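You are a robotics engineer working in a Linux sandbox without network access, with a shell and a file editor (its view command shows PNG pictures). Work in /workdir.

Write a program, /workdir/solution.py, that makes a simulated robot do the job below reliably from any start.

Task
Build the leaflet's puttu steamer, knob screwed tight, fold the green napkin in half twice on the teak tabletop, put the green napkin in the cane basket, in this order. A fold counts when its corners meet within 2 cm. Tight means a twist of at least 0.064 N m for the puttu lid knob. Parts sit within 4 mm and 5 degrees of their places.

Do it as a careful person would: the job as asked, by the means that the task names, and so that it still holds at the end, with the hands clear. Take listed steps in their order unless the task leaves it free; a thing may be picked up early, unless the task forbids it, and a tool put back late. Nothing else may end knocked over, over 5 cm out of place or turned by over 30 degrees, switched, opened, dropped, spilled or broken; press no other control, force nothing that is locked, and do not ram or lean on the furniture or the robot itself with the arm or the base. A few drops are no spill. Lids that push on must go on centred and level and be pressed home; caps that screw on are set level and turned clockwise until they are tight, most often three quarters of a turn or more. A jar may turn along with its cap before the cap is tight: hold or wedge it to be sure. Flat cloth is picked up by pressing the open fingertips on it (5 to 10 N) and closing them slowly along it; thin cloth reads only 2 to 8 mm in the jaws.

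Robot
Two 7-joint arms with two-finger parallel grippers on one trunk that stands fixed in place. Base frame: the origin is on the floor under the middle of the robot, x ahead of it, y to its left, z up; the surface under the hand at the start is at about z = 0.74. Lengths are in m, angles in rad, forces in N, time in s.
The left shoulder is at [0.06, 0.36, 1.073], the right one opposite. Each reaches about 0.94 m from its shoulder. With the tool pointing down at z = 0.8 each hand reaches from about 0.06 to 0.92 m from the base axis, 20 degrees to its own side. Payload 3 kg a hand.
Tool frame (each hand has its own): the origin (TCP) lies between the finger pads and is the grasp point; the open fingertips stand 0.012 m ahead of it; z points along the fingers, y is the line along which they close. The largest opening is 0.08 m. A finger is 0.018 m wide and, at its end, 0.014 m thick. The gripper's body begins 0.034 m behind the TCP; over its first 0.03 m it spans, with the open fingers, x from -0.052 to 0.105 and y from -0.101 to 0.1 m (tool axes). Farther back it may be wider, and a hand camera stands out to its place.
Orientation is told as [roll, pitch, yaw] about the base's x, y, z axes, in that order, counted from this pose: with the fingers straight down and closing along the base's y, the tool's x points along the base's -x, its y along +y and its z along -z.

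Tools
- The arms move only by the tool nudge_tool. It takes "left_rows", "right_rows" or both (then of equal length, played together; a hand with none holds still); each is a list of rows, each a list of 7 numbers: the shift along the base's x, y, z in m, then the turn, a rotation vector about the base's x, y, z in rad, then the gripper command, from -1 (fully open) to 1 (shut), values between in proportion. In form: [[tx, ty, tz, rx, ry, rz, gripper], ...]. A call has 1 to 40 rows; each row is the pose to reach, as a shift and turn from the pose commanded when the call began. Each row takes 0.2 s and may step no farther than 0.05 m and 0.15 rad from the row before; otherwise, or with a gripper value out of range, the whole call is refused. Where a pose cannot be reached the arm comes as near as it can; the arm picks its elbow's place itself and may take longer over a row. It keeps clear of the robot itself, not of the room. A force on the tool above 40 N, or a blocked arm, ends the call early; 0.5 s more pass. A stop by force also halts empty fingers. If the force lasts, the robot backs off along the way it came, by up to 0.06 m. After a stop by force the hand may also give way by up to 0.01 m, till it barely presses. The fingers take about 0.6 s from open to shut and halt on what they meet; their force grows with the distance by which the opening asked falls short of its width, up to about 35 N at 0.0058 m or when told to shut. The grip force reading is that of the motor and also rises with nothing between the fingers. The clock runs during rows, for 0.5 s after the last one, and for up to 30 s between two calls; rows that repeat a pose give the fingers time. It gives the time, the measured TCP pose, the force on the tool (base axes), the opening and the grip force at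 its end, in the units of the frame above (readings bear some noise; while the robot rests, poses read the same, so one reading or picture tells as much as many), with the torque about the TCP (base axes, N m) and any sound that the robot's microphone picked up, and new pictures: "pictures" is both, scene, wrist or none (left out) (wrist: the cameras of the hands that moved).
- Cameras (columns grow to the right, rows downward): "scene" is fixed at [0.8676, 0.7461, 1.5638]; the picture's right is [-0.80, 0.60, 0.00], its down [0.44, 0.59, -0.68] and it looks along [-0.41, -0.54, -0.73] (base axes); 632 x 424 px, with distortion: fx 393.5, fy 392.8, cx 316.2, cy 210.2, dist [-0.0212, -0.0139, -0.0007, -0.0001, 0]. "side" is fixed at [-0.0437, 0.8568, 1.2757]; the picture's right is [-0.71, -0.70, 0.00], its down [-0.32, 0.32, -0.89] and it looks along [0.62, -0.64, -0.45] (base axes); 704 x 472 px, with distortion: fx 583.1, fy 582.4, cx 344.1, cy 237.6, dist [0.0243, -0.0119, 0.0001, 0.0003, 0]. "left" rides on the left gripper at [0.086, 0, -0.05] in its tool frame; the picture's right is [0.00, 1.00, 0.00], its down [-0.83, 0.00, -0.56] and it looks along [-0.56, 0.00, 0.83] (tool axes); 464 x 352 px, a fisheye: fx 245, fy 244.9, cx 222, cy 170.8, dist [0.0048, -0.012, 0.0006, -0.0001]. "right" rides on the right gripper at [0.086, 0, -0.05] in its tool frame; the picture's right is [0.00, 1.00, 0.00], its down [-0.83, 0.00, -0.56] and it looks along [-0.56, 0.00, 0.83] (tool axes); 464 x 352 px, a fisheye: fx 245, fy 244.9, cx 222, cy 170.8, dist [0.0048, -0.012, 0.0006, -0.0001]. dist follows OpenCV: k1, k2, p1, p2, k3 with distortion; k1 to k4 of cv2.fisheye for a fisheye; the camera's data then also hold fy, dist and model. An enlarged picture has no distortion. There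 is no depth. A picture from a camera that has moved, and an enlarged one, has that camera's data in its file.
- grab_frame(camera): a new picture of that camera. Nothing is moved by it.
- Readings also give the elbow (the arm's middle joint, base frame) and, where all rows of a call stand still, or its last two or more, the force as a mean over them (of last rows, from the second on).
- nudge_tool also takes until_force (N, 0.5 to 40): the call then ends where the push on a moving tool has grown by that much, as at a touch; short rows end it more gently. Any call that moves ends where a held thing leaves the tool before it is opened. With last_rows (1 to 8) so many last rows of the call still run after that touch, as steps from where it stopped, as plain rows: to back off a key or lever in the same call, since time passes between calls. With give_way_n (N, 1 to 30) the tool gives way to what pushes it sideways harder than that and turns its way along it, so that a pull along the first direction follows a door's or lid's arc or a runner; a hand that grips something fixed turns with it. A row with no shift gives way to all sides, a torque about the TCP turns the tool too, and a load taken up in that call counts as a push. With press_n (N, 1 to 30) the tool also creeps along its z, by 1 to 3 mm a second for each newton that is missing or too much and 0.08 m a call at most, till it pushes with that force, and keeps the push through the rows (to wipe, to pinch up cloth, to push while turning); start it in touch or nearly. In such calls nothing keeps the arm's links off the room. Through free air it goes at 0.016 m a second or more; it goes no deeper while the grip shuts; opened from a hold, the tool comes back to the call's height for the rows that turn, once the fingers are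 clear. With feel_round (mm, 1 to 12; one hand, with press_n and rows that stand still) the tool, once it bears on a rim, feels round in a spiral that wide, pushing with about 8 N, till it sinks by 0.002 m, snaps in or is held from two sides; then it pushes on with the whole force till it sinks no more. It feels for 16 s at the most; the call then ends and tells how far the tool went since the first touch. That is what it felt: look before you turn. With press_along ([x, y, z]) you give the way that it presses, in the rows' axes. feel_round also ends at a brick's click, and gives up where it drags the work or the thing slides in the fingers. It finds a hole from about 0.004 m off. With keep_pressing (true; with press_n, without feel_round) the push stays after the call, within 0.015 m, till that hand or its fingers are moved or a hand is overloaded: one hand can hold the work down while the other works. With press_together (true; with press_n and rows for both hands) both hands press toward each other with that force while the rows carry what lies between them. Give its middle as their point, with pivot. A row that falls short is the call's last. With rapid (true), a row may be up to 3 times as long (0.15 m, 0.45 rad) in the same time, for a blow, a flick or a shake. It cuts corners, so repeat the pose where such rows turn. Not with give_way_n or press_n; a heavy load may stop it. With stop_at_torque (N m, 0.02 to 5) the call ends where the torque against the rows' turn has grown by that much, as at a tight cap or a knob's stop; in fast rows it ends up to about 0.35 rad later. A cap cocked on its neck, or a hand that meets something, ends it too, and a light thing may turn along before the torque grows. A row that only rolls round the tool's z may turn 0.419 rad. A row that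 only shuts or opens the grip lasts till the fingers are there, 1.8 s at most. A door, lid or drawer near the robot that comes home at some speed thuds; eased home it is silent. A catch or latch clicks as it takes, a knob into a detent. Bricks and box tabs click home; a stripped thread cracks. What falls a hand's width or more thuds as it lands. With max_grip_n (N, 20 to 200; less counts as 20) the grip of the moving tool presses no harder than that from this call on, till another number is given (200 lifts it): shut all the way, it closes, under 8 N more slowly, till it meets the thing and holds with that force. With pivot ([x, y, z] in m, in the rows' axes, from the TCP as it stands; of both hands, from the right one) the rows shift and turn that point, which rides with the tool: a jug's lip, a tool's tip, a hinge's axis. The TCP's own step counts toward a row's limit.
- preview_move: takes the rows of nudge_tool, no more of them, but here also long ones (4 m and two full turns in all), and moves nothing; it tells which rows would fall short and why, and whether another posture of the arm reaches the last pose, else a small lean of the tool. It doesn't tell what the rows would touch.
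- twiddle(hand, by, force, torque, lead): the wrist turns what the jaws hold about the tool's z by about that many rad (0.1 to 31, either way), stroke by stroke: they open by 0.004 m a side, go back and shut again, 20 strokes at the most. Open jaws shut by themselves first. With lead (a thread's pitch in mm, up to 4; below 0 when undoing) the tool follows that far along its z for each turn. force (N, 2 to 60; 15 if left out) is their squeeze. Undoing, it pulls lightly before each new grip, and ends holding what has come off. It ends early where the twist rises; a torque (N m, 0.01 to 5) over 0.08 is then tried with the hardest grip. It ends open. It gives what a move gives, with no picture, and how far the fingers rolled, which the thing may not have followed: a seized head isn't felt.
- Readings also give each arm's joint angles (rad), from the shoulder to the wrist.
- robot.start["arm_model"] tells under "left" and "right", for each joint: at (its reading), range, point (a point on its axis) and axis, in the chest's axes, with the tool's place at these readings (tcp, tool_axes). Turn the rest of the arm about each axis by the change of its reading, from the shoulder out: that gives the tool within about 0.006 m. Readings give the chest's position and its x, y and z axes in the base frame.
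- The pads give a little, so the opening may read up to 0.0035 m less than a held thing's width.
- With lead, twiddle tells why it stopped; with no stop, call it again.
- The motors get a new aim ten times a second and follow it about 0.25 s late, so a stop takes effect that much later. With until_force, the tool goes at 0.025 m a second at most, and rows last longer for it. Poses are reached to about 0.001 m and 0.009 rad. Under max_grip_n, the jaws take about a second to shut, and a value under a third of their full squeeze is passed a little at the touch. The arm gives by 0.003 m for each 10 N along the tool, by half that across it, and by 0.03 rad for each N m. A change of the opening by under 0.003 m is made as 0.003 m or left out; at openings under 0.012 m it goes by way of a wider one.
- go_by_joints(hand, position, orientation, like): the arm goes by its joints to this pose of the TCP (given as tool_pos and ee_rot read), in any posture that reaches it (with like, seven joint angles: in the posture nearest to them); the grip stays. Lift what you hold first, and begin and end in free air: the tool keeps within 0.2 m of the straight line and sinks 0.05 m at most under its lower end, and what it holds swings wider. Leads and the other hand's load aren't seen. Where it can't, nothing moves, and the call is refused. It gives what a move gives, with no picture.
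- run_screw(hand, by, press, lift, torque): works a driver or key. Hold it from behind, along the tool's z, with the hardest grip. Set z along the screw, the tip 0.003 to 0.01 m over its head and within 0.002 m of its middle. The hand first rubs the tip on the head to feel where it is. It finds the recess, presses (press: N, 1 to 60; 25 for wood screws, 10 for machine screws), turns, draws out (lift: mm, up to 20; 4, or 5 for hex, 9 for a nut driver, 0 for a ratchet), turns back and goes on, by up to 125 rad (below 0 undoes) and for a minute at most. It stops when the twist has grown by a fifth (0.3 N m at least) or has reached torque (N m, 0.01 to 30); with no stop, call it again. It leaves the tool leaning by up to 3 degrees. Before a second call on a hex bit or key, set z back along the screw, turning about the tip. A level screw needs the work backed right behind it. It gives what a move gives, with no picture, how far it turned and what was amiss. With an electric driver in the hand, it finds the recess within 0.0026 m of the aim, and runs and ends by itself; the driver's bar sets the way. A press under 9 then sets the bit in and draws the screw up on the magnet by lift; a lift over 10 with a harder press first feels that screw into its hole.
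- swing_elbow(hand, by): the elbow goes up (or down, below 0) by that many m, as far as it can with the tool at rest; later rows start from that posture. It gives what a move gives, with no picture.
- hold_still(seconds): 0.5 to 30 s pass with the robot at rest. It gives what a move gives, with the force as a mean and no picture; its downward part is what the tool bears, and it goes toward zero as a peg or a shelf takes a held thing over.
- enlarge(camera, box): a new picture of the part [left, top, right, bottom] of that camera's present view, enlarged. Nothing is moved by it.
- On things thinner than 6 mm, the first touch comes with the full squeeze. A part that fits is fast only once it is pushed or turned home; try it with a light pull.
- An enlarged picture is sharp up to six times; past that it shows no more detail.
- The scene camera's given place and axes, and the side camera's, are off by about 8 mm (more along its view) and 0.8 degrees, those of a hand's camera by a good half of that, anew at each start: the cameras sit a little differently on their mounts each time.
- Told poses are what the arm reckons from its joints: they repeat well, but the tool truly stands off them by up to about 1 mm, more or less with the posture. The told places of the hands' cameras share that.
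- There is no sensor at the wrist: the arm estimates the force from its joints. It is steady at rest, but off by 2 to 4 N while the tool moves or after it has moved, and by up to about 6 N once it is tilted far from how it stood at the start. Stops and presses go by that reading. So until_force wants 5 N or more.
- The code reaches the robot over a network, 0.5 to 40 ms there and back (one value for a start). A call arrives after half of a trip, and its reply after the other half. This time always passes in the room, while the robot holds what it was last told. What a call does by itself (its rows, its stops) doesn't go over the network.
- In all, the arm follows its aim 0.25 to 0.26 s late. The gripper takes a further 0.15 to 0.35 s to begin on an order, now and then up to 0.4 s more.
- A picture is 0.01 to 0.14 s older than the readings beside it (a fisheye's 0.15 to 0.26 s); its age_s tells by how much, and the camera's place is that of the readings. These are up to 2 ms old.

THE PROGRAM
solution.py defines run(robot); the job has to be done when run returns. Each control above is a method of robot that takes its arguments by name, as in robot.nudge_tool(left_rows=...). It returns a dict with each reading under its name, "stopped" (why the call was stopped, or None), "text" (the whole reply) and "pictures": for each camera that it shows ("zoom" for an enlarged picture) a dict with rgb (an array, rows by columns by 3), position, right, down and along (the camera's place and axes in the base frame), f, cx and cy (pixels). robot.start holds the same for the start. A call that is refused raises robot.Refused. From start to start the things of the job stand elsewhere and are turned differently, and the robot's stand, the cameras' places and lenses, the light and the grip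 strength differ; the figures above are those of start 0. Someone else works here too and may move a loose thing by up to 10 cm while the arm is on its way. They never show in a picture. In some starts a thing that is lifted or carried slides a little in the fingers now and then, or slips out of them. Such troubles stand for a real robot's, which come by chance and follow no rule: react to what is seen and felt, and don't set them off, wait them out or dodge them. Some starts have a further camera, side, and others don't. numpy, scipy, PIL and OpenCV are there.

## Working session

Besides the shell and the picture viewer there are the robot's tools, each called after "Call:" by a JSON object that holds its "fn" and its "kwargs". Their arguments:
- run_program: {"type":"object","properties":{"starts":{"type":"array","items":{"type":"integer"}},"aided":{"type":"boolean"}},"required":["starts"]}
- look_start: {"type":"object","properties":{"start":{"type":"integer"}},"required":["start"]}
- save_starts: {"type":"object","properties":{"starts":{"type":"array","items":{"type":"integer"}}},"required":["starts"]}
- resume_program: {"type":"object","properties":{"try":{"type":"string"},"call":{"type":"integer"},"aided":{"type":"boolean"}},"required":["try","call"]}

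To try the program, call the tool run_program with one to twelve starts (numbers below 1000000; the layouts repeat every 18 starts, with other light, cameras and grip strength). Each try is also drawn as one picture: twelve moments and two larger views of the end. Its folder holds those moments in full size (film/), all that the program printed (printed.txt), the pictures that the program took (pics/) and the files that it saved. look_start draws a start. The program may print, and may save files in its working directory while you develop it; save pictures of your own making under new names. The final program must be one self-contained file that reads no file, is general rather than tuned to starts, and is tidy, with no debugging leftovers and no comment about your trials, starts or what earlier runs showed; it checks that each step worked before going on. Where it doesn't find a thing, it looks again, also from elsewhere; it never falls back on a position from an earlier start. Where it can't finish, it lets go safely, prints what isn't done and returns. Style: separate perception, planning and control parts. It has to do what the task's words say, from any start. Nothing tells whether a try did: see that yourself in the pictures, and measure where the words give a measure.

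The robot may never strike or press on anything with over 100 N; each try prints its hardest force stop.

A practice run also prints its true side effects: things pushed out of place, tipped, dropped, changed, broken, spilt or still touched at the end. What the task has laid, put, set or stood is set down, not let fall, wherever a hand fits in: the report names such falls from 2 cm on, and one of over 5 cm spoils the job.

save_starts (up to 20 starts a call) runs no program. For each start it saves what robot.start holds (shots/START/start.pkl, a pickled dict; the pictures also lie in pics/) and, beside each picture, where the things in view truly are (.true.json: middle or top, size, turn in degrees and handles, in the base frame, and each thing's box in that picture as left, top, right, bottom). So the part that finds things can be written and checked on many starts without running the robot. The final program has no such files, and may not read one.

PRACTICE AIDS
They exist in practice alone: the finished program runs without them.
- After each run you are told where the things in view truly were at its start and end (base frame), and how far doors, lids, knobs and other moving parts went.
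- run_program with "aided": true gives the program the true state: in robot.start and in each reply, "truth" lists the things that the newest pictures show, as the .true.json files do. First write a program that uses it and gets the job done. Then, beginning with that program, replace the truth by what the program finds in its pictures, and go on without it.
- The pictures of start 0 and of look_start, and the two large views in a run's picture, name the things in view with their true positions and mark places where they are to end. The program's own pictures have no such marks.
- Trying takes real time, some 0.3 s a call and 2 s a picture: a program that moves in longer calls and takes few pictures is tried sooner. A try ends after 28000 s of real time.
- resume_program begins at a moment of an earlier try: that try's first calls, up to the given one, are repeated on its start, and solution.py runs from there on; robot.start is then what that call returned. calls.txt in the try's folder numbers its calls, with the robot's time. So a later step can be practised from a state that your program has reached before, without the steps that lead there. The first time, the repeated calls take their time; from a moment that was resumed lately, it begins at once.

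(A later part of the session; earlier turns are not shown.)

Call:
{"fn": "run_program", "kwargs": {"starts": [162,163,164,166,167,169,172,173,175,176,177,179], "aided": true}}

```text
start 162: the program ran to its end; ended at 383 s after 273 calls; force stops 2, the hardest at 40 N; side effects: none; picture: runs/053_start162/film.png
truly, at the start (base frame, m): puttu pot middle [0.541, 0.308, 0.799], turned -25.0 degrees; steam nozzle middle [0.374, 0.277, 0.772], turned 92.0 degrees; sieve disc middle [0.659, 0.395, 0.764], turned 101.0 degrees; puttu cup lid middle [0.564, 0.476, 0.77], turned -167.0 degrees; puttu cup middle [0.405, 0.494, 0.781], turned 59.0 degrees; puttu lid knob middle [0.397, 0.352, 0.759], turned -100.0 degrees; green napkin middle [0.493, -0.022, 0.764], its own corners [[0.524, -0.028, 0.741], [0.47, 0.064, 0.741], [0.427, 0.028, 0.757], [0.575, -0.16, 0.754]], 18% lying open; teak tabletop top [0.685, 0.003, 0.74], turned -90.0 degrees; cane basket top [0.485, -0.308, 0.745], turned -98.0 degrees; yellow prep board middle [0.497, 0.361, 0.745], turned -88.0 degrees; cane basket middle [0.485, -0.308, 0.757], turned -98.0 degrees; puttu steamer leaflet middle [0.845, 0.402, 0.873], turned -75.0 degrees
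truly, at the end (base frame, m): puttu pot middle [0.541, 0.69, 0.789], turned -25.0 degrees; steam nozzle middle [0.374, 0.277, 0.772], turned 92.0 degrees; sieve disc middle [0.659, 0.395, 0.764], turned 101.0 degrees; puttu cup lid middle [0.564, 0.476, 0.77], turned -167.0 degrees; puttu cup middle [0.405, 0.494, 0.781], turned 59.0 degrees; puttu lid knob middle [0.397, 0.352, 0.759], turned -100.0 degrees; green napkin middle [0.486, -0.302, 0.748], its own corners [[0.559, -0.384, 0.749], [0.543, -0.341, 0.747], [0.571, -0.389, 0.749], [0.564, -0.388, 0.746]], 26% lying open; teak tabletop top [0.685, 0.003, 0.74], turned -90.0 degrees; cane basket top [0.466, -0.297, 0.745], turned -92.0 degrees; cane basket middle [0.466, -0.297, 0.757], turned -92.0 degrees
a layer stayed on the table

start 163: the program ran to its end; ended at 346 s after 217 calls; force stops 1, the hardest at 40 N; side effects: none; picture: runs/053_start163/film.png
truly, at the start (base frame, m): puttu pot middle [0.554, 0.429, 0.799], turned -33.0 degrees; steam nozzle middle [0.418, 0.459, 0.772], turned 89.0 degrees; sieve disc middle [0.722, 0.517, 0.761], turned 92.0 degrees; puttu cup lid middle [0.609, 0.65, 0.77], turned -153.0 degrees; puttu cup middle [0.465, 0.613, 0.781], turned 179.0 degrees; puttu lid knob middle [0.409, 0.549, 0.759], turned 89.0 degrees; green napkin middle [0.589, 0.264, 0.764], its own corners [[0.602, 0.25, 0.742], [0.609, 0.36, 0.741], [0.546, 0.336, 0.743], [0.598, 0.119, 0.747]], 18% lying open; teak tabletop top [0.735, 0.203, 0.74], turned -90.0 degrees; cane basket top [0.511, -0.165, 0.745], turned -77.0 degrees; yellow prep board middle [0.544, 0.537, 0.745], turned -91.0 degrees; cane basket middle [0.511, -0.165, 0.757], turned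 -77.0 degrees
truly, at the end (base frame, m): puttu pot middle [0.439, 0.848, 0.789], turned -33.0 degrees; steam nozzle middle [0.418, 0.459, 0.772], turned 89.0 degrees; sieve disc middle [0.722, 0.517, 0.761], turned 92.0 degrees; puttu cup lid middle [0.609, 0.65, 0.77], turned -153.0 degrees; puttu cup middle [0.465, 0.613, 0.781], turned 179.0 degrees; puttu lid knob middle [0.409, 0.549, 0.759], turned 89.0 degrees; green napkin middle [0.491, 0.219, 0.743], its own corners [[0.667, 0.296, 0.754], [0.662, 0.303, 0.745], [0.316, 0.296, 0.735], [0.324, 0.274, 0.747]], 47% lying open; teak tabletop top [0.735, 0.203, 0.74], turned -90.0 degrees; cane basket top [0.511, -0.165, 0.745], turned -77.0 degrees; cane basket middle [0.511, -0.165, 0.757], turned -77.0 degrees
a layer stayed on the table
the hands have no room for the second fold

start 164: the program ran to its end; ended at 276 s after 184 calls; force stops 0; side effects: none; picture: runs/053_start164/film.png
truly, at the start (base frame, m): puttu pot middle [0.541, 0.332, 0.799], turned -93.0 degrees; steam nozzle middle [0.411, 0.259, 0.77], turned -131.0 degrees; sieve disc middle [0.663, 0.271, 0.764], turned -3.0 degrees; puttu cup lid middle [0.65, 0.476, 0.77], turned -144.0 degrees; puttu cup middle [0.468, 0.471, 0.781], turned 177.0 degrees; puttu lid knob middle [0.695, 0.349, 0.759], turned 121.0 degrees; green napkin middle [0.605, 0.083, 0.763], its own corners [[0.636, 0.076, 0.74], [0.596, 0.179, 0.741], [0.554, 0.149, 0.754], [0.68, -0.015, 0.743]], 20% lying open; teak tabletop top [0.735, 0.053, 0.74], turned -90.0 degrees; cane basket top [0.551, -0.253, 0.745], turned -101.0 degrees; yellow prep board middle [0.544, 0.392, 0.745], turned -93.0 degrees; puttu steamer leaflet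 middle [0.925, 0.429, 0.873], turned -99.0 degrees; cane basket middle [0.551, -0.253, 0.757], turned -101.0 degrees
truly, at the end (base frame, m): puttu pot middle [0.558, 0.722, 0.789], turned -93.0 degrees; steam nozzle middle [0.411, 0.259, 0.77], turned -131.0 degrees; sieve disc middle [0.663, 0.271, 0.764], turned -3.0 degrees; puttu cup lid middle [0.65, 0.476, 0.77], turned -144.0 degrees; puttu cup middle [0.468, 0.471, 0.781], turned 177.0 degrees; puttu lid knob middle [0.695, 0.349, 0.759], turned 121.0 degrees; green napkin middle [0.463, 0.042, 0.739], its own corners [[0.331, 0.042, 0.681], [0.587, 0.185, 0.741], [0.584, 0.194, 0.741], [0.323, 0.043, 0.683]], 47% lying open; teak tabletop top [0.735, 0.053, 0.74], turned -90.0 degrees; cane basket top [0.551, -0.253, 0.745], turned -101.0 degrees; cane basket middle [0.551, -0.253, 0.757], turned -101.0 degrees
a layer stayed on the table
the hands have no room for the second fold

start 166: the program ran to its end; ended at 390 s after 258 calls; force stops 0; side effects: none; picture: runs/053_start166/film.png
truly, at the start (base frame, m): puttu pot middle [0.436, 0.377, 0.799], turned -89.0 degrees; steam nozzle middle [0.293, 0.362, 0.772], turned -133.0 degrees; sieve disc middle [0.595, 0.319, 0.764], turned 137.0 degrees; puttu cup lid middle [0.579, 0.486, 0.77], turned -108.0 degrees; puttu cup middle [0.362, 0.573, 0.781], turned 54.0 degrees; puttu lid knob middle [0.3, 0.446, 0.759], turned 91.0 degrees; green napkin middle [0.431, 0.057, 0.762], its own corners [[0.456, 0.057, 0.741], [0.423, 0.158, 0.741], [0.382, 0.112, 0.771], [0.447, -0.089, 0.741]], 23% lying open; teak tabletop top [0.635, 0.103, 0.74], turned -90.0 degrees; cane basket top [0.417, -0.27, 0.745], turned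 -77.0 degrees; yellow prep board middle [0.435, 0.437, 0.745], turned -89.0 degrees; puttu steamer leaflet middle [0.785, 0.503, 0.873], turned -97.0 degrees; cane basket middle [0.417, -0.27, 0.757], turned -77.0 degrees
truly, at the end (base frame, m): puttu pot middle [0.527, 0.769, 0.789], turned -89.0 degrees; steam nozzle middle [0.293, 0.362, 0.772], turned -133.0 degrees; sieve disc middle [0.595, 0.319, 0.764], turned 137.0 degrees; puttu cup lid middle [0.579, 0.486, 0.77], turned -108.0 degrees; puttu cup middle [0.362, 0.574, 0.781], turned 54.0 degrees; puttu lid knob middle [0.3, 0.446, 0.759], turned 91.0 degrees; green napkin middle [0.419, -0.259, 0.749], its own corners [[0.341, -0.358, 0.748], [0.346, -0.352, 0.746], [0.344, -0.315, 0.746], [0.341, -0.326, 0.756]], 27% lying open; teak tabletop top [0.635, 0.103, 0.74], turned -90.0 degrees; cane basket top [0.431, -0.272, 0.745], turned -75.0 degrees; cane basket middle [0.431, -0.272, 0.757], turned -75.0 degrees
Fold 2 is not neat and has to be made again.
Fold 1 is not neat and has to be made again.

start 167: the program ran to its end; ended at 534 s after 295 calls; force stops 0; side effects: none; picture: runs/053_start167/film.png
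truly, at the start (base frame, m): puttu pot middle [0.574, 0.43, 0.799], turned 26.0 degrees; steam nozzle middle [0.416, 0.428, 0.772], turned 41.0 degrees; sieve disc middle [0.715, 0.513, 0.764], turned -10.0 degrees; puttu cup lid middle [0.68, 0.638, 0.77], turned -54.0 degrees; puttu cup middle [0.506, 0.624, 0.781], turned 25.0 degrees; puttu lid knob middle [0.445, 0.526, 0.759], turned 91.0 degrees; green napkin middle [0.624, 0.117, 0.765], its own corners [[0.627, 0.113, 0.741], [0.631, 0.212, 0.741], [0.575, 0.182, 0.768], [0.641, -0.019, 0.797]], 18% lying open; teak tabletop top [0.785, 0.153, 0.74], turned -90.0 degrees; cane basket top [0.651, -0.132, 0.745], turned -107.0 degrees; cane basket middle [0.651, -0.132, 0.757], turned -107.0 degrees; yellow prep board middle [0.58, 0.518, 0.745], turned -89.0 degrees
truly, at the end (base frame, m): puttu pot middle [0.487, 0.808, 0.789], turned 25.0 degrees; steam nozzle middle [0.412, 0.434, 0.772], turned 41.0 degrees; sieve disc middle [0.712, 0.514, 0.764], turned -11.0 degrees; puttu cup lid middle [0.68, 0.64, 0.77], turned -55.0 degrees; puttu cup middle [0.505, 0.629, 0.781], turned 24.0 degrees; puttu lid knob middle [0.443, 0.533, 0.759], turned 90.0 degrees; green napkin middle [0.612, 0.191, 0.743], its own corners [[0.531, -0.036, 0.743], [0.786, 0.115, 0.742], [0.712, 0.418, 0.757], [0.389, 0.279, 0.741]], 91% lying open; teak tabletop top [0.785, 0.153, 0.74], turned -90.0 degrees; cane basket top [0.651, -0.132, 0.745], turned -107.0 degrees

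start 169: the program ran to its end; ended at 536 s after 306 calls; force stops 1, the hardest at 40 N; side effects: none; picture: runs/053_start169/film.png
truly, at the start (base frame, m): puttu pot middle [0.539, 0.467, 0.799], turned 95.0 degrees; steam nozzle middle [0.403, 0.416, 0.769], turned 111.0 degrees; sieve disc middle [0.542, 0.584, 0.764], turned -88.0 degrees; puttu cup lid middle [0.629, 0.636, 0.77], turned 92.0 degrees; puttu cup middle [0.484, 0.662, 0.781], turned -1.0 degrees; puttu lid knob middle [0.652, 0.565, 0.759], turned 10.0 degrees; green napkin middle [0.527, 0.17, 0.763], its own corners [[0.539, 0.153, 0.741], [0.572, 0.247, 0.741], [0.508, 0.251, 0.741], [0.486, 0.023, 0.778]], 20% lying open; teak tabletop top [0.735, 0.203, 0.74], turned -90.0 degrees; cane basket top [0.522, -0.086, 0.745], turned -80.0 degrees; yellow prep board middle [0.536, 0.562, 0.745], turned -88.0 degrees; cane basket middle [0.522, -0.086, 0.757], turned -80.0 degrees; puttu steamer leaflet middle [0.853, 0.6, 0.873], turned -89.0 degrees
truly, at the end (base frame, m): puttu pot middle [0.502, 0.822, 0.789], turned 95.0 degrees; steam nozzle middle [0.398, 0.418, 0.768], turned 119.0 degrees; sieve disc middle [0.536, 0.589, 0.764], turned -89.0 degrees; puttu cup lid middle [0.624, 0.638, 0.77], turned 90.0 degrees; puttu cup middle [0.48, 0.668, 0.781], turned -2.0 degrees; puttu lid knob middle [0.645, 0.566, 0.759], turned 8.0 degrees; green napkin middle [0.559, 0.234, 0.743], its own corners [[0.725, 0.315, 0.741], [0.394, 0.253, 0.741], [0.374, 0.287, 0.741], [0.716, 0.346, 0.746]], 49% lying open; teak tabletop top [0.735, 0.203, 0.74], turned -90.0 degrees; cane basket top [0.522, -0.086, 0.745], turned -80.0 degrees
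the hands have no room for the second fold

start 172: the program ran to its end; ended at 36 s after 17 calls; force stops 1, the hardest at 40 N; side effects: puttu pot is still touched; picture: runs/053_start172/film.png
truly, at the start (base frame, m): puttu pot middle [0.513, 0.425, 0.797], turned 69.0 degrees; steam nozzle middle [0.353, 0.476, 0.772], turned 92.0 degrees; sieve disc middle [0.64, 0.482, 0.764], turned 108.0 degrees; puttu cup lid middle [0.557, 0.639, 0.77], turned 67.0 degrees; puttu cup middle [0.414, 0.642, 0.781], turned -179.0 degrees; puttu lid knob middle [0.359, 0.577, 0.759], turned 91.0 degrees; green napkin middle [0.558, 0.179, 0.764], its own corners [[0.585, 0.186, 0.74], [0.536, 0.279, 0.741], [0.504, 0.24, 0.763], [0.581, 0.06, 0.749]], 18% lying open; teak tabletop top [0.685, 0.203, 0.74], turned -90.0 degrees; cane basket top [0.444, -0.135, 0.745], turned -98.0 degrees; yellow prep board middle [0.495, 0.568, 0.745], turned -89.0 degrees; cane basket middle [0.444, -0.135, 0.757], turned -98.0 degrees
truly, at the end (base frame, m): puttu pot middle [0.513, 0.425, 0.797], turned 69.0 degrees; steam nozzle middle [0.353, 0.476, 0.772], turned 92.0 degrees; sieve disc middle [0.64, 0.482, 0.764], turned 108.0 degrees; puttu cup lid middle [0.557, 0.639, 0.77], turned 67.0 degrees; puttu cup middle [0.414, 0.642, 0.781], turned -179.0 degrees; puttu lid knob middle [0.359, 0.577, 0.759], turned 91.0 degrees; green napkin middle [0.558, 0.179, 0.764], its own corners [[0.585, 0.186, 0.74], [0.536, 0.279, 0.741], [0.504, 0.24, 0.763], [0.581, 0.06, 0.749]], 18% lying open; teak tabletop top [0.685, 0.203, 0.74], turned -90.0 degrees; cane basket top [0.444, -0.135, 0.745], turned -98.0 degrees; yellow prep board middle [0.495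, 0.568, 0.745], turned -89.0 degrees; puttu steamer leaflet middle [0.877, 0.586, 0.873], turned -105.0 degrees; cane basket middle [0.444, -0.135, 0.757], turned -98.0 degrees

start 173: the program ran to its end; ended at 521 s after 294 calls; force stops 2, the hardest at 40 N; side effects: none; picture: runs/053_start173/film.png
truly, at the start (base frame, m): puttu pot middle [0.536, 0.422, 0.799], turned -92.0 degrees; steam nozzle middle [0.377, 0.369, 0.772], turned -154.0 degrees; sieve disc middle [0.696, 0.387, 0.764], turned 109.0 degrees; puttu cup lid middle [0.629, 0.564, 0.77], turned 78.0 degrees; puttu cup middle [0.491, 0.592, 0.781], turned -117.0 degrees; puttu lid knob middle [0.406, 0.48, 0.759], turned -18.0 degrees; green napkin middle [0.537, 0.09, 0.763], its own corners [[0.554, 0.079, 0.741], [0.579, 0.192, 0.741], [0.528, 0.176, 0.755], [0.504, -0.039, 0.745]], 23% lying open; teak tabletop top [0.735, 0.153, 0.74], turned -90.0 degrees; cane basket top [0.553, -0.131, 0.745], turned -89.0 degrees; yellow prep board middle [0.538, 0.482, 0.745], turned -92.0 degrees; cane basket middle [0.553, -0.131, 0.757], turned -89.0 degrees
truly, at the end (base frame, m): puttu pot middle [0.438, 0.811, 0.789], turned -92.0 degrees; steam nozzle middle [0.377, 0.377, 0.772], turned -153.0 degrees; sieve disc middle [0.699, 0.394, 0.764], turned 108.0 degrees; puttu cup lid middle [0.637, 0.572, 0.77], turned 77.0 degrees; puttu cup middle [0.499, 0.601, 0.781], turned -117.0 degrees; puttu lid knob middle [0.412, 0.489, 0.759], turned -18.0 degrees; green napkin middle [0.605, 0.27, 0.746], its own corners [[0.59, 0.035, 0.741], [0.828, 0.246, 0.741], [0.645, 0.506, 0.753], [0.429, 0.337, 0.744]], 87% lying open; teak tabletop top [0.735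, 0.153, 0.74], turned -90.0 degrees; cane basket top [0.553, -0.131, 0.745], turned -89.0 degrees

start 175: the program ran to its end; ended at 528 s after 293 calls; force stops 1, the hardest at 40 N; side effects: none; picture: runs/053_start175/film.png
truly, at the start (base frame, m): puttu pot middle [0.502, 0.342, 0.799], turned 16.0 degrees; steam nozzle middle [0.346, 0.318, 0.772], turned -48.0 degrees; sieve disc middle [0.624, 0.39, 0.764], turned -156.0 degrees; puttu cup lid middle [0.618, 0.549, 0.77], turned -38.0 degrees; puttu cup middle [0.325, 0.561, 0.781], turned 98.0 degrees; puttu lid knob middle [0.396, 0.593, 0.752], turned 5.0 degrees; green napkin middle [0.551, 0.118, 0.766], its own corners [[0.583, 0.115, 0.741], [0.552, 0.223, 0.741], [0.504, 0.175, 0.768], [0.573, -0.035, 0.746]], 19% lying open; teak tabletop top [0.685, 0.103, 0.74], turned -90.0 degrees; cane basket top [0.469, -0.217, 0.745], turned -103.0 degrees; yellow prep board middle [0.496, 0.441, 0.745], turned -88.0 degrees; cane basket middle [0.469, -0.217, 0.757], turned -103.0 degrees
truly, at the end (base frame, m): puttu pot middle [0.513, 0.772, 0.789], turned 17.0 degrees; steam nozzle middle [0.346, 0.318, 0.772], turned -48.0 degrees; sieve disc middle [0.624, 0.39, 0.764], turned -156.0 degrees; puttu cup lid middle [0.618, 0.549, 0.77], turned -38.0 degrees; puttu cup middle [0.325, 0.561, 0.781], turned 98.0 degrees; puttu lid knob middle [0.396, 0.593, 0.752], turned 5.0 degrees; green napkin middle [0.56, 0.092, 0.742], its own corners [[0.377, -0.071, 0.752], [0.712, -0.071, 0.741], [0.725, 0.227, 0.741], [0.399, 0.275, 0.744]], 95% lying open; teak tabletop top [0.685, 0.103, 0.74], turned -90.0 degrees; cane basket top [0.469, -0.217, 0.745], turned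 -103.0 degrees; cane basket middle [0.469, -0.217, 0.757], turned -103.0 degrees
the napkin slipped out of the fingers

start 176: the program ran to its end; ended at 493 s after 281 calls; force stops 1, the hardest at 40 N; side effects: none; picture: runs/053_start176/film.png
truly, at the start (base frame, m): puttu pot middle [0.531, 0.443, 0.799], turned -88.0 degrees; steam nozzle middle [0.378, 0.429, 0.77], turned 105.0 degrees; sieve disc middle [0.683, 0.508, 0.764], turned 0.0 degrees; puttu cup lid middle [0.671, 0.64, 0.77], turned -57.0 degrees; puttu cup middle [0.52, 0.69, 0.781], turned 167.0 degrees; puttu lid knob middle [0.488, 0.551, 0.759], turned -145.0 degrees; green napkin middle [0.555, 0.138, 0.765], its own corners [[0.577, 0.116, 0.741], [0.575, 0.222, 0.741], [0.521, 0.215, 0.743], [0.493, -0.001, 0.741]], 18% lying open; teak tabletop top [0.735, 0.203, 0.74], turned -90.0 degrees; cane basket top [0.591, -0.152, 0.745], turned -89.0 degrees; yellow prep board middle [0.536, 0.564, 0.745], turned -92.0 degrees; cane basket middle [0.591, -0.152, 0.757], turned -89.0 degrees
truly, at the end (base frame, m): puttu pot middle [0.441, 0.854, 0.789], turned -89.0 degrees; steam nozzle middle [0.378, 0.429, 0.77], turned 105.0 degrees; sieve disc middle [0.683, 0.508, 0.764], turned 0.0 degrees; puttu cup lid middle [0.671, 0.64, 0.77], turned -57.0 degrees; puttu cup middle [0.52, 0.69, 0.781], turned 167.0 degrees; puttu lid knob middle [0.488, 0.551, 0.759], turned -145.0 degrees; green napkin middle [0.553, 0.216, 0.742], its own corners [[0.662, 0.054, 0.746], [0.722, 0.367, 0.741], [0.409, 0.413, 0.745], [0.362, 0.097, 0.744]], 86% lying open; teak tabletop top [0.735, 0.203, 0.74], turned -90.0 degrees; cane basket top [0.591, -0.152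, 0.745], turned -89.0 degrees; cane basket middle [0.591, -0.152, 0.757], turned -89.0 degrees

start 177: the program ran to its end; ended at 373 s after 261 calls; force stops 1, the hardest at 40 N; side effects: none; picture: runs/053_start177/film.png
truly, at the start (base frame, m): puttu pot middle [0.472, 0.388, 0.799], turned 10.0 degrees; steam nozzle middle [0.31, 0.431, 0.772], turned -10.0 degrees; sieve disc middle [0.597, 0.576, 0.764], turned 146.0 degrees; puttu cup lid middle [0.499, 0.593, 0.77], turned 10.0 degrees; puttu cup middle [0.282, 0.604, 0.781], turned 26.0 degrees; puttu lid knob middle [0.519, 0.509, 0.759], turned 87.0 degrees; green napkin middle [0.551, 0.16, 0.759], its own corners [[0.571, 0.157, 0.741], [0.549, 0.264, 0.741], [0.488, 0.208, 0.754], [0.574, 0.016, 0.741]], 23% lying open; teak tabletop top [0.635, 0.153, 0.74], turned -90.0 degrees; cane basket top [0.441, -0.157, 0.745], turned -58.0 degrees; yellow prep board middle [0.445, 0.507, 0.745], turned -80.0 degrees; cane basket middle [0.441, -0.157, 0.757], turned -58.0 degrees
truly, at the end (base frame, m): puttu pot middle [0.421, 0.837, 0.789], turned 11.0 degrees; steam nozzle middle [0.31, 0.431, 0.772], turned -10.0 degrees; sieve disc middle [0.597, 0.576, 0.764], turned 146.0 degrees; puttu cup lid middle [0.499, 0.593, 0.77], turned 10.0 degrees; puttu cup middle [0.282, 0.604, 0.781], turned 26.0 degrees; puttu lid knob middle [0.519, 0.509, 0.759], turned 87.0 degrees; green napkin middle [0.446, -0.146, 0.749], its own corners [[0.446, -0.023, 0.753], [0.454, -0.036, 0.752], [0.434, -0.041, 0.758], [0.461, -0.039, 0.747]], 26% lying open; teak tabletop top [0.635, 0.153, 0.74], turned -90.0 degrees; cane basket top [0.441, -0.157, 0.745], turned -58.0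 degrees; cane basket middle [0.441, -0.157, 0.757], turned -58.0 degrees
a layer stayed on the table

start 179: the program ran to its end; ended at 483 s after 325 calls; force stops 3, the hardest at 40 N; side effects: none; picture: runs/053_start179/film.png
truly, at the start (base frame, m): puttu pot middle [0.486, 0.387, 0.799], turned 114.0 degrees; steam nozzle middle [0.317, 0.36, 0.769], turned 177.0 degrees; sieve disc middle [0.602, 0.468, 0.764], turned 158.0 degrees; puttu cup lid middle [0.555, 0.597, 0.77], turned 130.0 degrees; puttu cup middle [0.392, 0.681, 0.764], turned 27.0 degrees; puttu lid knob middle [0.281, 0.462, 0.759], turned -101.0 degrees; green napkin middle [0.512, 0.13, 0.758], its own corners [[0.518, 0.119, 0.744], [0.529, 0.221, 0.741], [0.464, 0.174, 0.745], [0.554, -0.022, 0.741]], 26% lying open; teak tabletop top [0.635, 0.153, 0.74], turned -90.0 degrees; cane basket top [0.415, -0.217, 0.745], turned -89.0 degrees; yellow prep board middle [0.445, 0.502, 0.745], turned -90.0 degrees; cane basket middle [0.415, -0.217, 0.757], turned -89.0 degrees
truly, at the end (base frame, m): puttu pot middle [0.502, 0.813, 0.789], turned 114.0 degrees; steam nozzle middle [0.317, 0.36, 0.769], turned 177.0 degrees; sieve disc middle [0.602, 0.468, 0.764], turned 158.0 degrees; puttu cup lid middle [0.555, 0.597, 0.77], turned 130.0 degrees; puttu cup middle [0.392, 0.681, 0.764], turned 27.0 degrees; puttu lid knob middle [0.281, 0.462, 0.759], turned -101.0 degrees; green napkin middle [0.412, -0.227, 0.752], its own corners [[0.338, -0.128, 0.746], [0.396, -0.187, 0.746], [0.325, -0.163, 0.759], [0.318, -0.166, 0.752]], 24% lying open; teak tabletop top [0.635, 0.153, 0.74], turned -90.0 degrees; cane basket top [0.415, -0.217, 0.745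], turned -89.0 degrees; cane basket middle [0.415, -0.217, 0.757], turned -89.0 degrees
a pinch came up empty
a layer stayed on the table
Fold 2 is not neat and has to be made again.
Fold 1 is not neat and has to be made again.
```

```bash
cd /workdir; for s in 162 163 164 166 177 179; do echo "== $s"; grep -v "^  #.*\(taken\|left the tool\)" runs/053_start$s/log.txt | sed -n '/PLAN fold/,$p' | grep -v "^Trace\|^  File\|^    [a-z_]*[.(]" | cut -c1-175; done
```

```text
== 162
 PLAN fold span 0.315 pick -7 end [0.2866 0.0929] ang 75 sweep 82 run 0.28 {'left': 1, 'right': -1}
  pinch [0.002, 0.002] z [0.6, 0.4] #110
  #123 t=218.3 nudge_tool right hand out of reach, approached as far as the arm can: row 5 (row 5: the arm is stretched; short by 0.003 m and 0.0 rad)
  #125 t=221.1 nudge_tool right hand out of reach, approached as far as the arm can: row 2 (row 2: the arm is stretched; short by 0.029 m and 0.0 rad)
LOOK n04 share 0.49 folds 1 1 d [8, 11, 342, 347, 348, 353] rect [0.355 0.185]  #132 t 230.7 real 719
 PLAN turnover span 0.145 splay 0.0 drag 0.00 pick -14 open side right -1.0 inset 0.02 #133
    edge    x [-5, 0, -347, -353] y [6, 4, 1, 11] z [-1, 4, -1, -1] w [80.0, 80.0] worst 353
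  pinch [0.0055, 0.002] z [-2.0, -1.5] #149
    hoist   x [45, 0, -294, -299] y [17, -17, -18, -7] z [-1, 54, -1, -1] w [5.5, 2.0] worst 345
    shares [0.0, 0.22] False
    off     x [357, 333, 8, 3] y [17, 10, 6, 16] z [-1, 2, -1, -1] w [79.8, 80.0] worst 354
PRINT a layer stayed on the table
LOOK n05 share 0.48 folds 1 1 d [11, 25, 325, 330, 349, 354] rect [0.355 0.189]  #173 t 274.6 real 870
 PLAN turnover span 0.148 splay 0.0 drag 0.00 pick 165 open side right 1.0 inset 0.02 #174
    edge    x [-1, -6, -331, -355] y [-15, -5, -9, -16] z [-1, -1, 2, -1] w [79.8, 80.0] worst 354
  #188 t=291.9 nudge_tool stopped in row 5 (left hand): the force on the tool passed its limit at 40 N (the readings are from after the stop); the commanded pose is now the me
  pinch [0.0032, 0.0038] z [-1.6, -1.1] #189
    hoist   x [2, 2, -273, -292] y [5, 13, 13, 10] z [54, 56, 4, -1] w [3.2, 3.8] worst 300
    shares [0.0, 0.0] True
    placed  x [36, 36, 18, 9] y [-15, -7, 0, -3] z [5, 7, 7, -1] w [3.2, 3.8] worst 30
    swept   x [2, -2, 14, 6] y [-14, -6, 1, -3] z [4, 5, -1, -1] w [40.3, 39.7] worst 20
    raised  x [9, 4, 14, 6] y [-14, -7, 1, -3] z [14, 13, -1, -1] w [40.3, 39.7] worst 22
    iron0   x [2, -3, 13, 6] y [-14, -6, 1, -3] z [0, -2, -1, -2] w [40.3, 40.0] worst 18
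    off     x [7, 2, 14, 7] y [-14, -6, 1, -3] z [12, 11, -1, -1] w [80.0, 79.8] worst 21
LOOK n06 share 0.25 folds 2 1 d [8, 10, 14, 17, 18, 21] rect [0.192 0.183]  #221 t 327.4 real 1065
    before  x [0, -5, 6, 0] y [-11, -3, 4, 0] z [13, 12, 0, 0] w [80.0, 79.8] worst 21
 PLAN stow span 0.149 pick 168 end [ 0.1368 -0.3025] ang 173 sweep 5 run 0.21 {'left': -1, 'right': 1}
  pinch [0.0023, 0.009] z [-1.1, -1.1] #244
    hangs   x [7, 11, 15, 16] y [51, 43, 70, 71] z [-154, -169, -172, -176] w [2.3, 7.8] worst 30
    laid    x [5, 23, -8, 0] y [-7, -47, 0, 0] z [4, 1, 3, 0] w [2.3, 7.8] worst 56
    after   x [5, 27, -7, 0] y [-3, -44, 0, 0] z [3, 1, 3, 0] w [80.0, 80.0] worst 56
LOOK n07 share 0.25 folds 2 1 d [7, 8, 13, 46, 51, 56] rect [0.185 0.182]  #270 t 381.1 real 1266
STOWED [7, 8, 13, 46, 51, 56]
end t 383.1 real 1270
== 163
 PLAN fold span 0.311 pick -11 end [0.265  0.1509] ang -90 sweep -79 run 0.28 {'left': 1, 'right': -1}
  pinch [0.0019, 0.0023] z [0.6, 0.1] #149
LOOK n05 share 0.48 folds 1 1 d [12, 33, 349, 350, 355, 358] rect [0.36  0.179]  #169 t 291.4 real 888
 PLAN turnover span 0.132 splay 0.2 drag 0.12 pick -178 open side left -1.0 inset 0.034 #170
    edge    x [0, -6, -356, -355] y [-1, 31, 27, 19] z [-1, 2, 11, 2] w [79.8, 79.4] worst 358
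  #186 t=309.0 nudge_tool stopped in row 4 (left hand): the force on the tool passed its limit at 40 N (the readings are from after the stop); the commanded pose is now the me
  pinch [0.003, 0.0023] z [-1.0, -1.6] #187
    hoist   x [3, 1, -314, -310] y [-26, -5, -9, -18] z [58, 60, 12, 3] w [1.9, 2.3] worst 321
    shares [1.0] False
  #204 t=332.7 nudge_tool left hand out of reach, approached as far as the arm can: row 3 (row 3: the arm would meet the other arm; short by 0.021 m and 0.0 rad)
    off     x [346, 338, -5, 0] y [14, 36, 12, 5] z [-7, 5, 12, 3] w [80.2, 80.2] worst 352
PRINT a layer stayed on the table
LOOK n06 share 0.46 folds 1 1 d [12, 26, 339, 344, 346, 352] rect [0.351 0.176]  #214 t 342.4 real 1059
PRINT the hands have no room for the second fold
LOOK n07 share 0.46 folds 0 0 d [12, 26, 339, 344, 346, 352] rect [0.351 0.176]  #217 t 345.8 real 1066
    try: f(P)
         ~^^^
    if F.advance(): log('STOWED',dists()[1]); return
       ~~~~~~~~~^^
    ~~~~~~~~~~~~~~~~~~~~~~~~~~~~~~~~~~~~~~~~~~~~~~~~~~~~~~~~~~~^^^^^^^^
    if SH.get('two'): raise SystemError('enough')
                      ^^^^^^^^^^^^^^^^^^^^^^^^^^^
SystemError: enough

end t 345.8 real 1066
== 164
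 PLAN fold span 0.313 pick -15 end [0.267  0.0187] ang -68 sweep -53 run 0.28 {'left': 1, 'right': -1}
  pinch [0.0018, 0.0018] z [0.0, -0.1] #118
LOOK n04 share 0.49 folds 1 1 d [5, 10, 353, 355, 355, 356] rect [0.357 0.182]  #138 t 228.2 real 687
 PLAN turnover span 0.142 splay 0.0 drag 0.12 pick -156 open side left -1.0 inset 0.02 #139
    edge    x [-1, -2, -357, -356] y [-1, 4, 5, 15] z [-1, -1, 0, -1] w [80.0, 80.0] worst 356
  pinch [0.0067, 0.0053] z [-1.9, -2.1] #158
    hoist   x [0, 0, -311, -309] y [-20, -17, -21, -11] z [55, 52, -1, -1] w [4.8, 5.1] worst 316
    shares [0.97] False
    off     x [309, 302, 10, 11] y [30, 34, -8, 2] z [-59, -61, -1, -1] w [79.8, 80.0] worst 307
PRINT a layer stayed on the table
LOOK n05 share 0.44 folds 1 1 d [8, 9, 299, 301, 305, 307] rect [0.349 0.182]  #181 t 272.7 real 867
PRINT the hands have no room for the second fold
LOOK n06 share 0.44 folds 0 0 d [8, 9, 299, 301, 305, 307] rect [0.349 0.181]  #184 t 276.3 real 873
    try: f(P)
         ~^^^
    if F.advance(): log('STOWED',dists()[1]); return
       ~~~~~~~~~^^
    ~~~~~~~~~~~~~~~~~~~~~~~~~~~~~~~~~~~~~~~~~~~~~~~~~~~~~~~~~~~^^^^^^^^
    if SH.get('two'): raise SystemError('enough')
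                      ^^^^^^^^^^^^^^^^^^^^^^^^^^^
SystemError: enough

end t 276.3 real 873
== 166
 PLAN fold span 0.313 pick -3 end [0.2866 0.1329] ang 75 sweep 78 run 0.28 {'left': 1, 'right': -1}
  pinch [0.002, 0.002] z [0.8, 0.2] #136
  #151 t=269.7 nudge_tool right hand out of reach, approached as far as the arm can: row 3 (row 3: the arm is stretched; short by 0.008 m and 0.0 rad)
LOOK n05 share 0.52 folds 1 1 d [27, 29, 349, 350, 351, 353] rect [0.357 0.193]  #156 t 277.9 real 846
 PLAN turnover span 0.141 splay 0.0 drag 0.00 pick -15 open side right -1.0 inset 0.034 #157
    edge    x [0, 1, -351, -349] y [26, 0, 28, 0] z [1, 4, 4, 0] w [79.6, 79.6] worst 353
  pinch [0.002, 0.0086] z [-0.5, -1.6] #176
    hoist   x [0, 6, -298, -295] y [-6, -30, -7, -35] z [77, 52, 5, 0] w [2.0, 2.7] worst 309
    shares [0.0, 0.0] True
    placed  x [36, 42, 13, 16] y [27, 3, 24, -2] z [32, 7, 4, -1] w [2.0, 2.7] worst 48
    swept   x [-1, 2, 10, 14] y [25, 4, 25, -2] z [2, -1, 0, -1] w [40.2, 40.6] worst 31
    raised  x [-1, 3, 10, 14] y [25, 3, 25, -2] z [1, 6, 0, -1] w [40.2, 40.6] worst 31
    iron1   x [-1, 3, 11, 17] y [24, 1, 25, -4] z [5, 3, 0, -1] w [49.5, 49.5] worst 34
    off     x [-3, 4, 9, 17] y [23, -2, 24, -4] z [1, 3, 0, -1] w [80.0, 79.6] worst 33
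LOOK n06 share 0.26 folds 2 1 d [12, 14, 25, 27, 29, 33] rect [0.195 0.189]  #209 t 335.6 real 1060
    before  x [-13, -12, -1, 0] y [30, 5, 29, 0] z [2, 4, 1, 0] w [80.0, 79.6] worst 33
 PLAN stow span 0.158 pick -4 end [ 0.2349 -0.2591] ang 2 sweep 5 run 0.21 {'left': 1, 'right': -1}
  pinch [0.0086, 0.0117] z [-0.2, -1.6] #232
    hangs   x [7, 8, 30, 21] y [-43, -92, -51, -83] z [-150, -152, -172, -173] w [2.3, 11.7] worst 50
  #236 t=370.6 nudge_tool left hand out of reach, approached as far as the arm can: row 13 (row 13: the arm would meet the other arm; short by 0.01 m and 0.0 rad)
    laid    x [-3, -3, 1, 0] y [24, -7, 37, 0] z [11, 2, 1, 0] w [2.3, 11.3] worst 44
    after   x [-4, -5, -1, 0] y [26, -6, 37, 0] z [10, 2, 0, 0] w [79.6, 79.6] worst 43
LOOK n07 share 0.27 folds 2 0 d [8, 15, 28, 33, 37, 43] rect [0.201 0.183]  #258 t 390.1 real 1288
PRINT Fold 2 is not neat and has to be made again.
PRINT Fold 1 is not neat and has to be made again.
    try: f(P)
         ~^^^
    if F.advance(): log('STOWED',dists()[1]); return
       ~~~~~~~~~^^
    ~~~~~~~~~~~~~~~~~~~~~~~~~~~~~~~~~~~~~~~~~~~~~~~~~~~~~~~~~~~^^^^^^^^
    if SH.get('two'): raise SystemError('enough')
                      ^^^^^^^^^^^^^^^^^^^^^^^^^^^
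SystemError: enough

end t 390.1 real 1288
== 177
 PLAN fold span 0.318 pick -81 end [0.28   0.1419] ang -90 sweep -9 run 0.28 {'left': 1, 'right': -1}
  pinch [0.002, 0.002] z [1.1, 0.4] #108
LOOK n04 share 0.50 folds 1 1 d [8, 14, 338, 344, 347, 353] rect [0.362 0.192]  #128 t 232.3 real 719
 PLAN turnover span 0.148 splay 0.2 drag 0.00 pick -0 open side left 1.0 inset 0.02 #129
    edge    x [-12, -3, -350, -356] y [-16, -7, -6, -11] z [12, 17, 0, -1] w [79.5, 80.0] worst 353
  pinch [0.011, 0.0022] z [-0.9, -2.1] #148
    hoist   x [33, 3, -296, -303] y [-5, 11, 13, 8] z [13, 74, 0, -1] w [11.0, 2.0] worst 337
    shares [0.35] False
    off     x [337, 350, 12, 5] y [-24, -5, 2, -3] z [12, 15, 0, -1] w [80.0, 80.0] worst 345
PRINT a layer stayed on the table
LOOK n05 share 0.50 folds 1 1 d [9, 23, 326, 333, 338, 345] rect [0.355 0.192]  #171 t 276.6 real 864
 PLAN turnover span 0.148 splay 0.0 drag 0.04 pick 179 open side left -1.0 inset 0.02 #172
    edge    x [0, -7, -345, -332] y [5, 0, 3, 22] z [-1, 0, 15, 12] w [80.0, 80.0] worst 345
  #187 t=293.2 nudge_tool stopped in row 1 (left hand): the force on the tool passed its limit at 40 N (the readings are from after the stop); the commanded pose is now the me
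  pinch [0.0045, 0.0027] z [-1.0, -0.8] #188
    hoist   x [2, 0, -298, -286] y [-15, -6, -24, -5] z [53, 72, 15, 12] w [4.5, 2.7] worst 305
    shares [0.0, 0.0] True
    placed  x [36, 36, -1, 12] y [7, 16, -2, 17] z [8, 27, 16, 12] w [4.5, 2.7] worst 42
    swept   x [-12, -11, -14, 2] y [9, 4, 0, 20] z [7, 0, -1, -1] w [39.8, 40.0] worst 26
    raised  x [-4, -10, -14, 2] y [7, 7, 0, 20] z [16, 6, -1, 1] w [39.8, 40.0] worst 26
    iron1   x [-42, -47, -50, -35] y [8, 8, 1, 21] z [11, 0, -1, -1] w [50.0, 49.5] worst 25
    off     x [-40, -46, -49, -34] y [7, 7, 0, 20] z [16, 6, 1, 1] w [80.0, 80.0] worst 25
LOOK n06 share 0.26 folds 2 1 d [9, 12, 18, 19, 21, 25] rect [0.192 0.184]  #222 t 332.6 real 1079
    before  x [-6, -12, -15, 0] y [-13, -13, -20, 0] z [15, 5, 0, 0] w [80.0, 80.0] worst 25
 PLAN stow span 0.000 pick -179 end [ 0.1517 -0.1891] ang -148 sweep 32 run 0.21 {'left': -1}
  pinch [0.0035] z [-0.0] #237
    hangs   x [-61, -52, -50, -15] y [-20, -50, -80, -80] z [-142, -155, -155, -156] w [2.0, 80.0] worst 77
    laid    x [1, 4, 4, 0] y [85, -6, -22, 0] z [3, 5, 5, 0] w [2.0, 80.0] worst 107
    after   x [24, 4, 4, 0] y [-13, -6, -22, 0] z [11, 5, 6, 0] w [80.0, 80.0] worst 29
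LOOK n07 share 0.25 folds 2 1 d [9, 15, 21, 22, 23, 29] rect [0.188 0.186]  #258 t 370.5 real 1222
STOWED [9, 15, 21, 22, 23, 29]
end t 372.6 real 1226
== 179
 PLAN fold span 0.315 pick -85 end [0.2566 0.0676] ang -75 sweep 10 run 0.28 {'left': 1, 'right': -1}
  pinch [0.002, 0.002] z [0.7, 0.4] #180
LOOK n07 share 0.49 folds 1 1 d [9, 16, 344, 349, 352, 358] rect [0.36  0.182]  #200 t 346.0 real 1004
 PLAN turnover span 0.131 splay 0.1 drag 0.04 pick -162 open side left -1.0 inset 0.034 #201
    edge    x [-5, -13, -357, -362] y [1, 13, 16, 24] z [3, 10, -1, -1] w [79.6, 80.0] worst 358
  #214 t=361.3 nudge_tool stopped in row 1 (left hand): the force on the tool passed its limit at 40 N (the readings are from after the stop); the commanded pose is now the me
  #215 t=361.9 nudge_tool stopped in row 1 (left hand): the force on the tool passed its limit at 40 N (the readings are from after the stop); the commanded pose is now the me
  #217 t=364.7 nudge_tool stopped in row 8 (left hand): the arm was blocked (arm near the other arm); the commanded pose is now the measured one
  pinch [0.0075, 0.0042] z [-1.1, -1.5] #220
    hoist   x [3, 36, -311, -318] y [-33, -6, -20, -12] z [78, 3, -1, -1] w [7.4, 4.2] worst 354
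    shares [0.27] False
    off     x [353, 349, -1, -9] y [11, 17, 7, 16] z [2, 2, -1, -1] w [79.6, 80.0] worst 362
PRINT a layer stayed on the table
LOOK n08 share 0.49 folds 1 1 d [7, 12, 350, 354, 357, 362] rect [0.362 0.18 ]  #244 t 391.9 real 1151
 PLAN turnover span 0.132 splay 0.0 drag 0.04 pick 16 open side left 1.0 inset 0.034 #245
    edge    x [2, -6, -355, -360] y [-16, -6, -12, -6] z [-1, -1, 2, 2] w [79.6, 80.0] worst 362
  pinch [0.003, 0.0023] z [-1.1, -1.3] #261
    hoist   x [0, 6, -306, -311] y [15, 22, 16, 19] z [52, 51, 2, 3] w [3.0, 2.3] worst 320
    shares [0.0, 0.1] True
    placed  x [36, 42, 8, 4] y [-20, -13, -13, -9] z [5, 5, 4, 7] w [3.1, 2.3] worst 38
    swept   x [1, -1, 7, 3] y [-13, -2, -3, -1] z [5, 6, -1, 0] w [39.8, 40.0] worst 13
    raised  x [7, 6, 7, 3] y [-13, -4, -3, -1] z [15, 16, 0, 1] w [39.8, 40.0] worst 19
    iron1   x [14, 2, 10, 6] y [-13, 0, -2, 2] z [17, 8, 0, 2] w [49.7, 49.3] worst 22
    off     x [11, 5, 9, 5] y [-7, 1, -1, 3] z [14, 11, 0, 1] w [79.6, 79.6] worst 18
LOOK n09 share 0.25 folds 2 1 d [5, 10, 11, 12, 16, 18] rect [0.185 0.181]  #292 t 445.5 real 1363
    before  x [9, 0, 5, 0] y [-8, -2, -2, 0] z [13, 10, -1, 0] w [79.6, 79.6] worst 18
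 PLAN stow span 0.000 pick -2 end [ 0.2319 -0.2163] ang 2 sweep 4 run 0.21 {'left': 1}
  pinch [0.0025] z [-0.7] #308
    hangs   x [-19, 8, 70, 45] y [60, 54, 19, 73] z [-160, -174, -168, -171] w [2.5, 79.6] worst 98
    laid    x [-17, -23, 51, 0] y [-33, -35, -61, 0] z [14, 5, 1, 0] w [2.5, 79.6] worst 79
    after   x [-14, -21, 56, 0] y [-35, -37, -61, 0] z [13, 6, 0, 0] w [80.0, 79.6] worst 83
LOOK n10 share 0.24 folds 2 0 d [10, 40, 43, 76, 81, 83] rect [0.206 0.186]  #325 t 483.4 real 1489
PRINT Fold 2 is not neat and has to be made again.
PRINT Fold 1 is not neat and has to be made again.
    try: f(P)
         ~^^^
    if F.advance(): log('STOWED',dists()[1]); return
       ~~~~~~~~~^^
    ~~~~~~~~~~~~~~~~~~~~~~~~~~~~~~~~~~~~~~~~~~~~~~~~~~~~~~~~~~~^^^^^^^^
    if SH.get('two'): raise SystemError('enough')
                      ^^^^^^^^^^^^^^^^^^^^^^^^^^^
SystemError: enough

end t 483.4 real 1489
```

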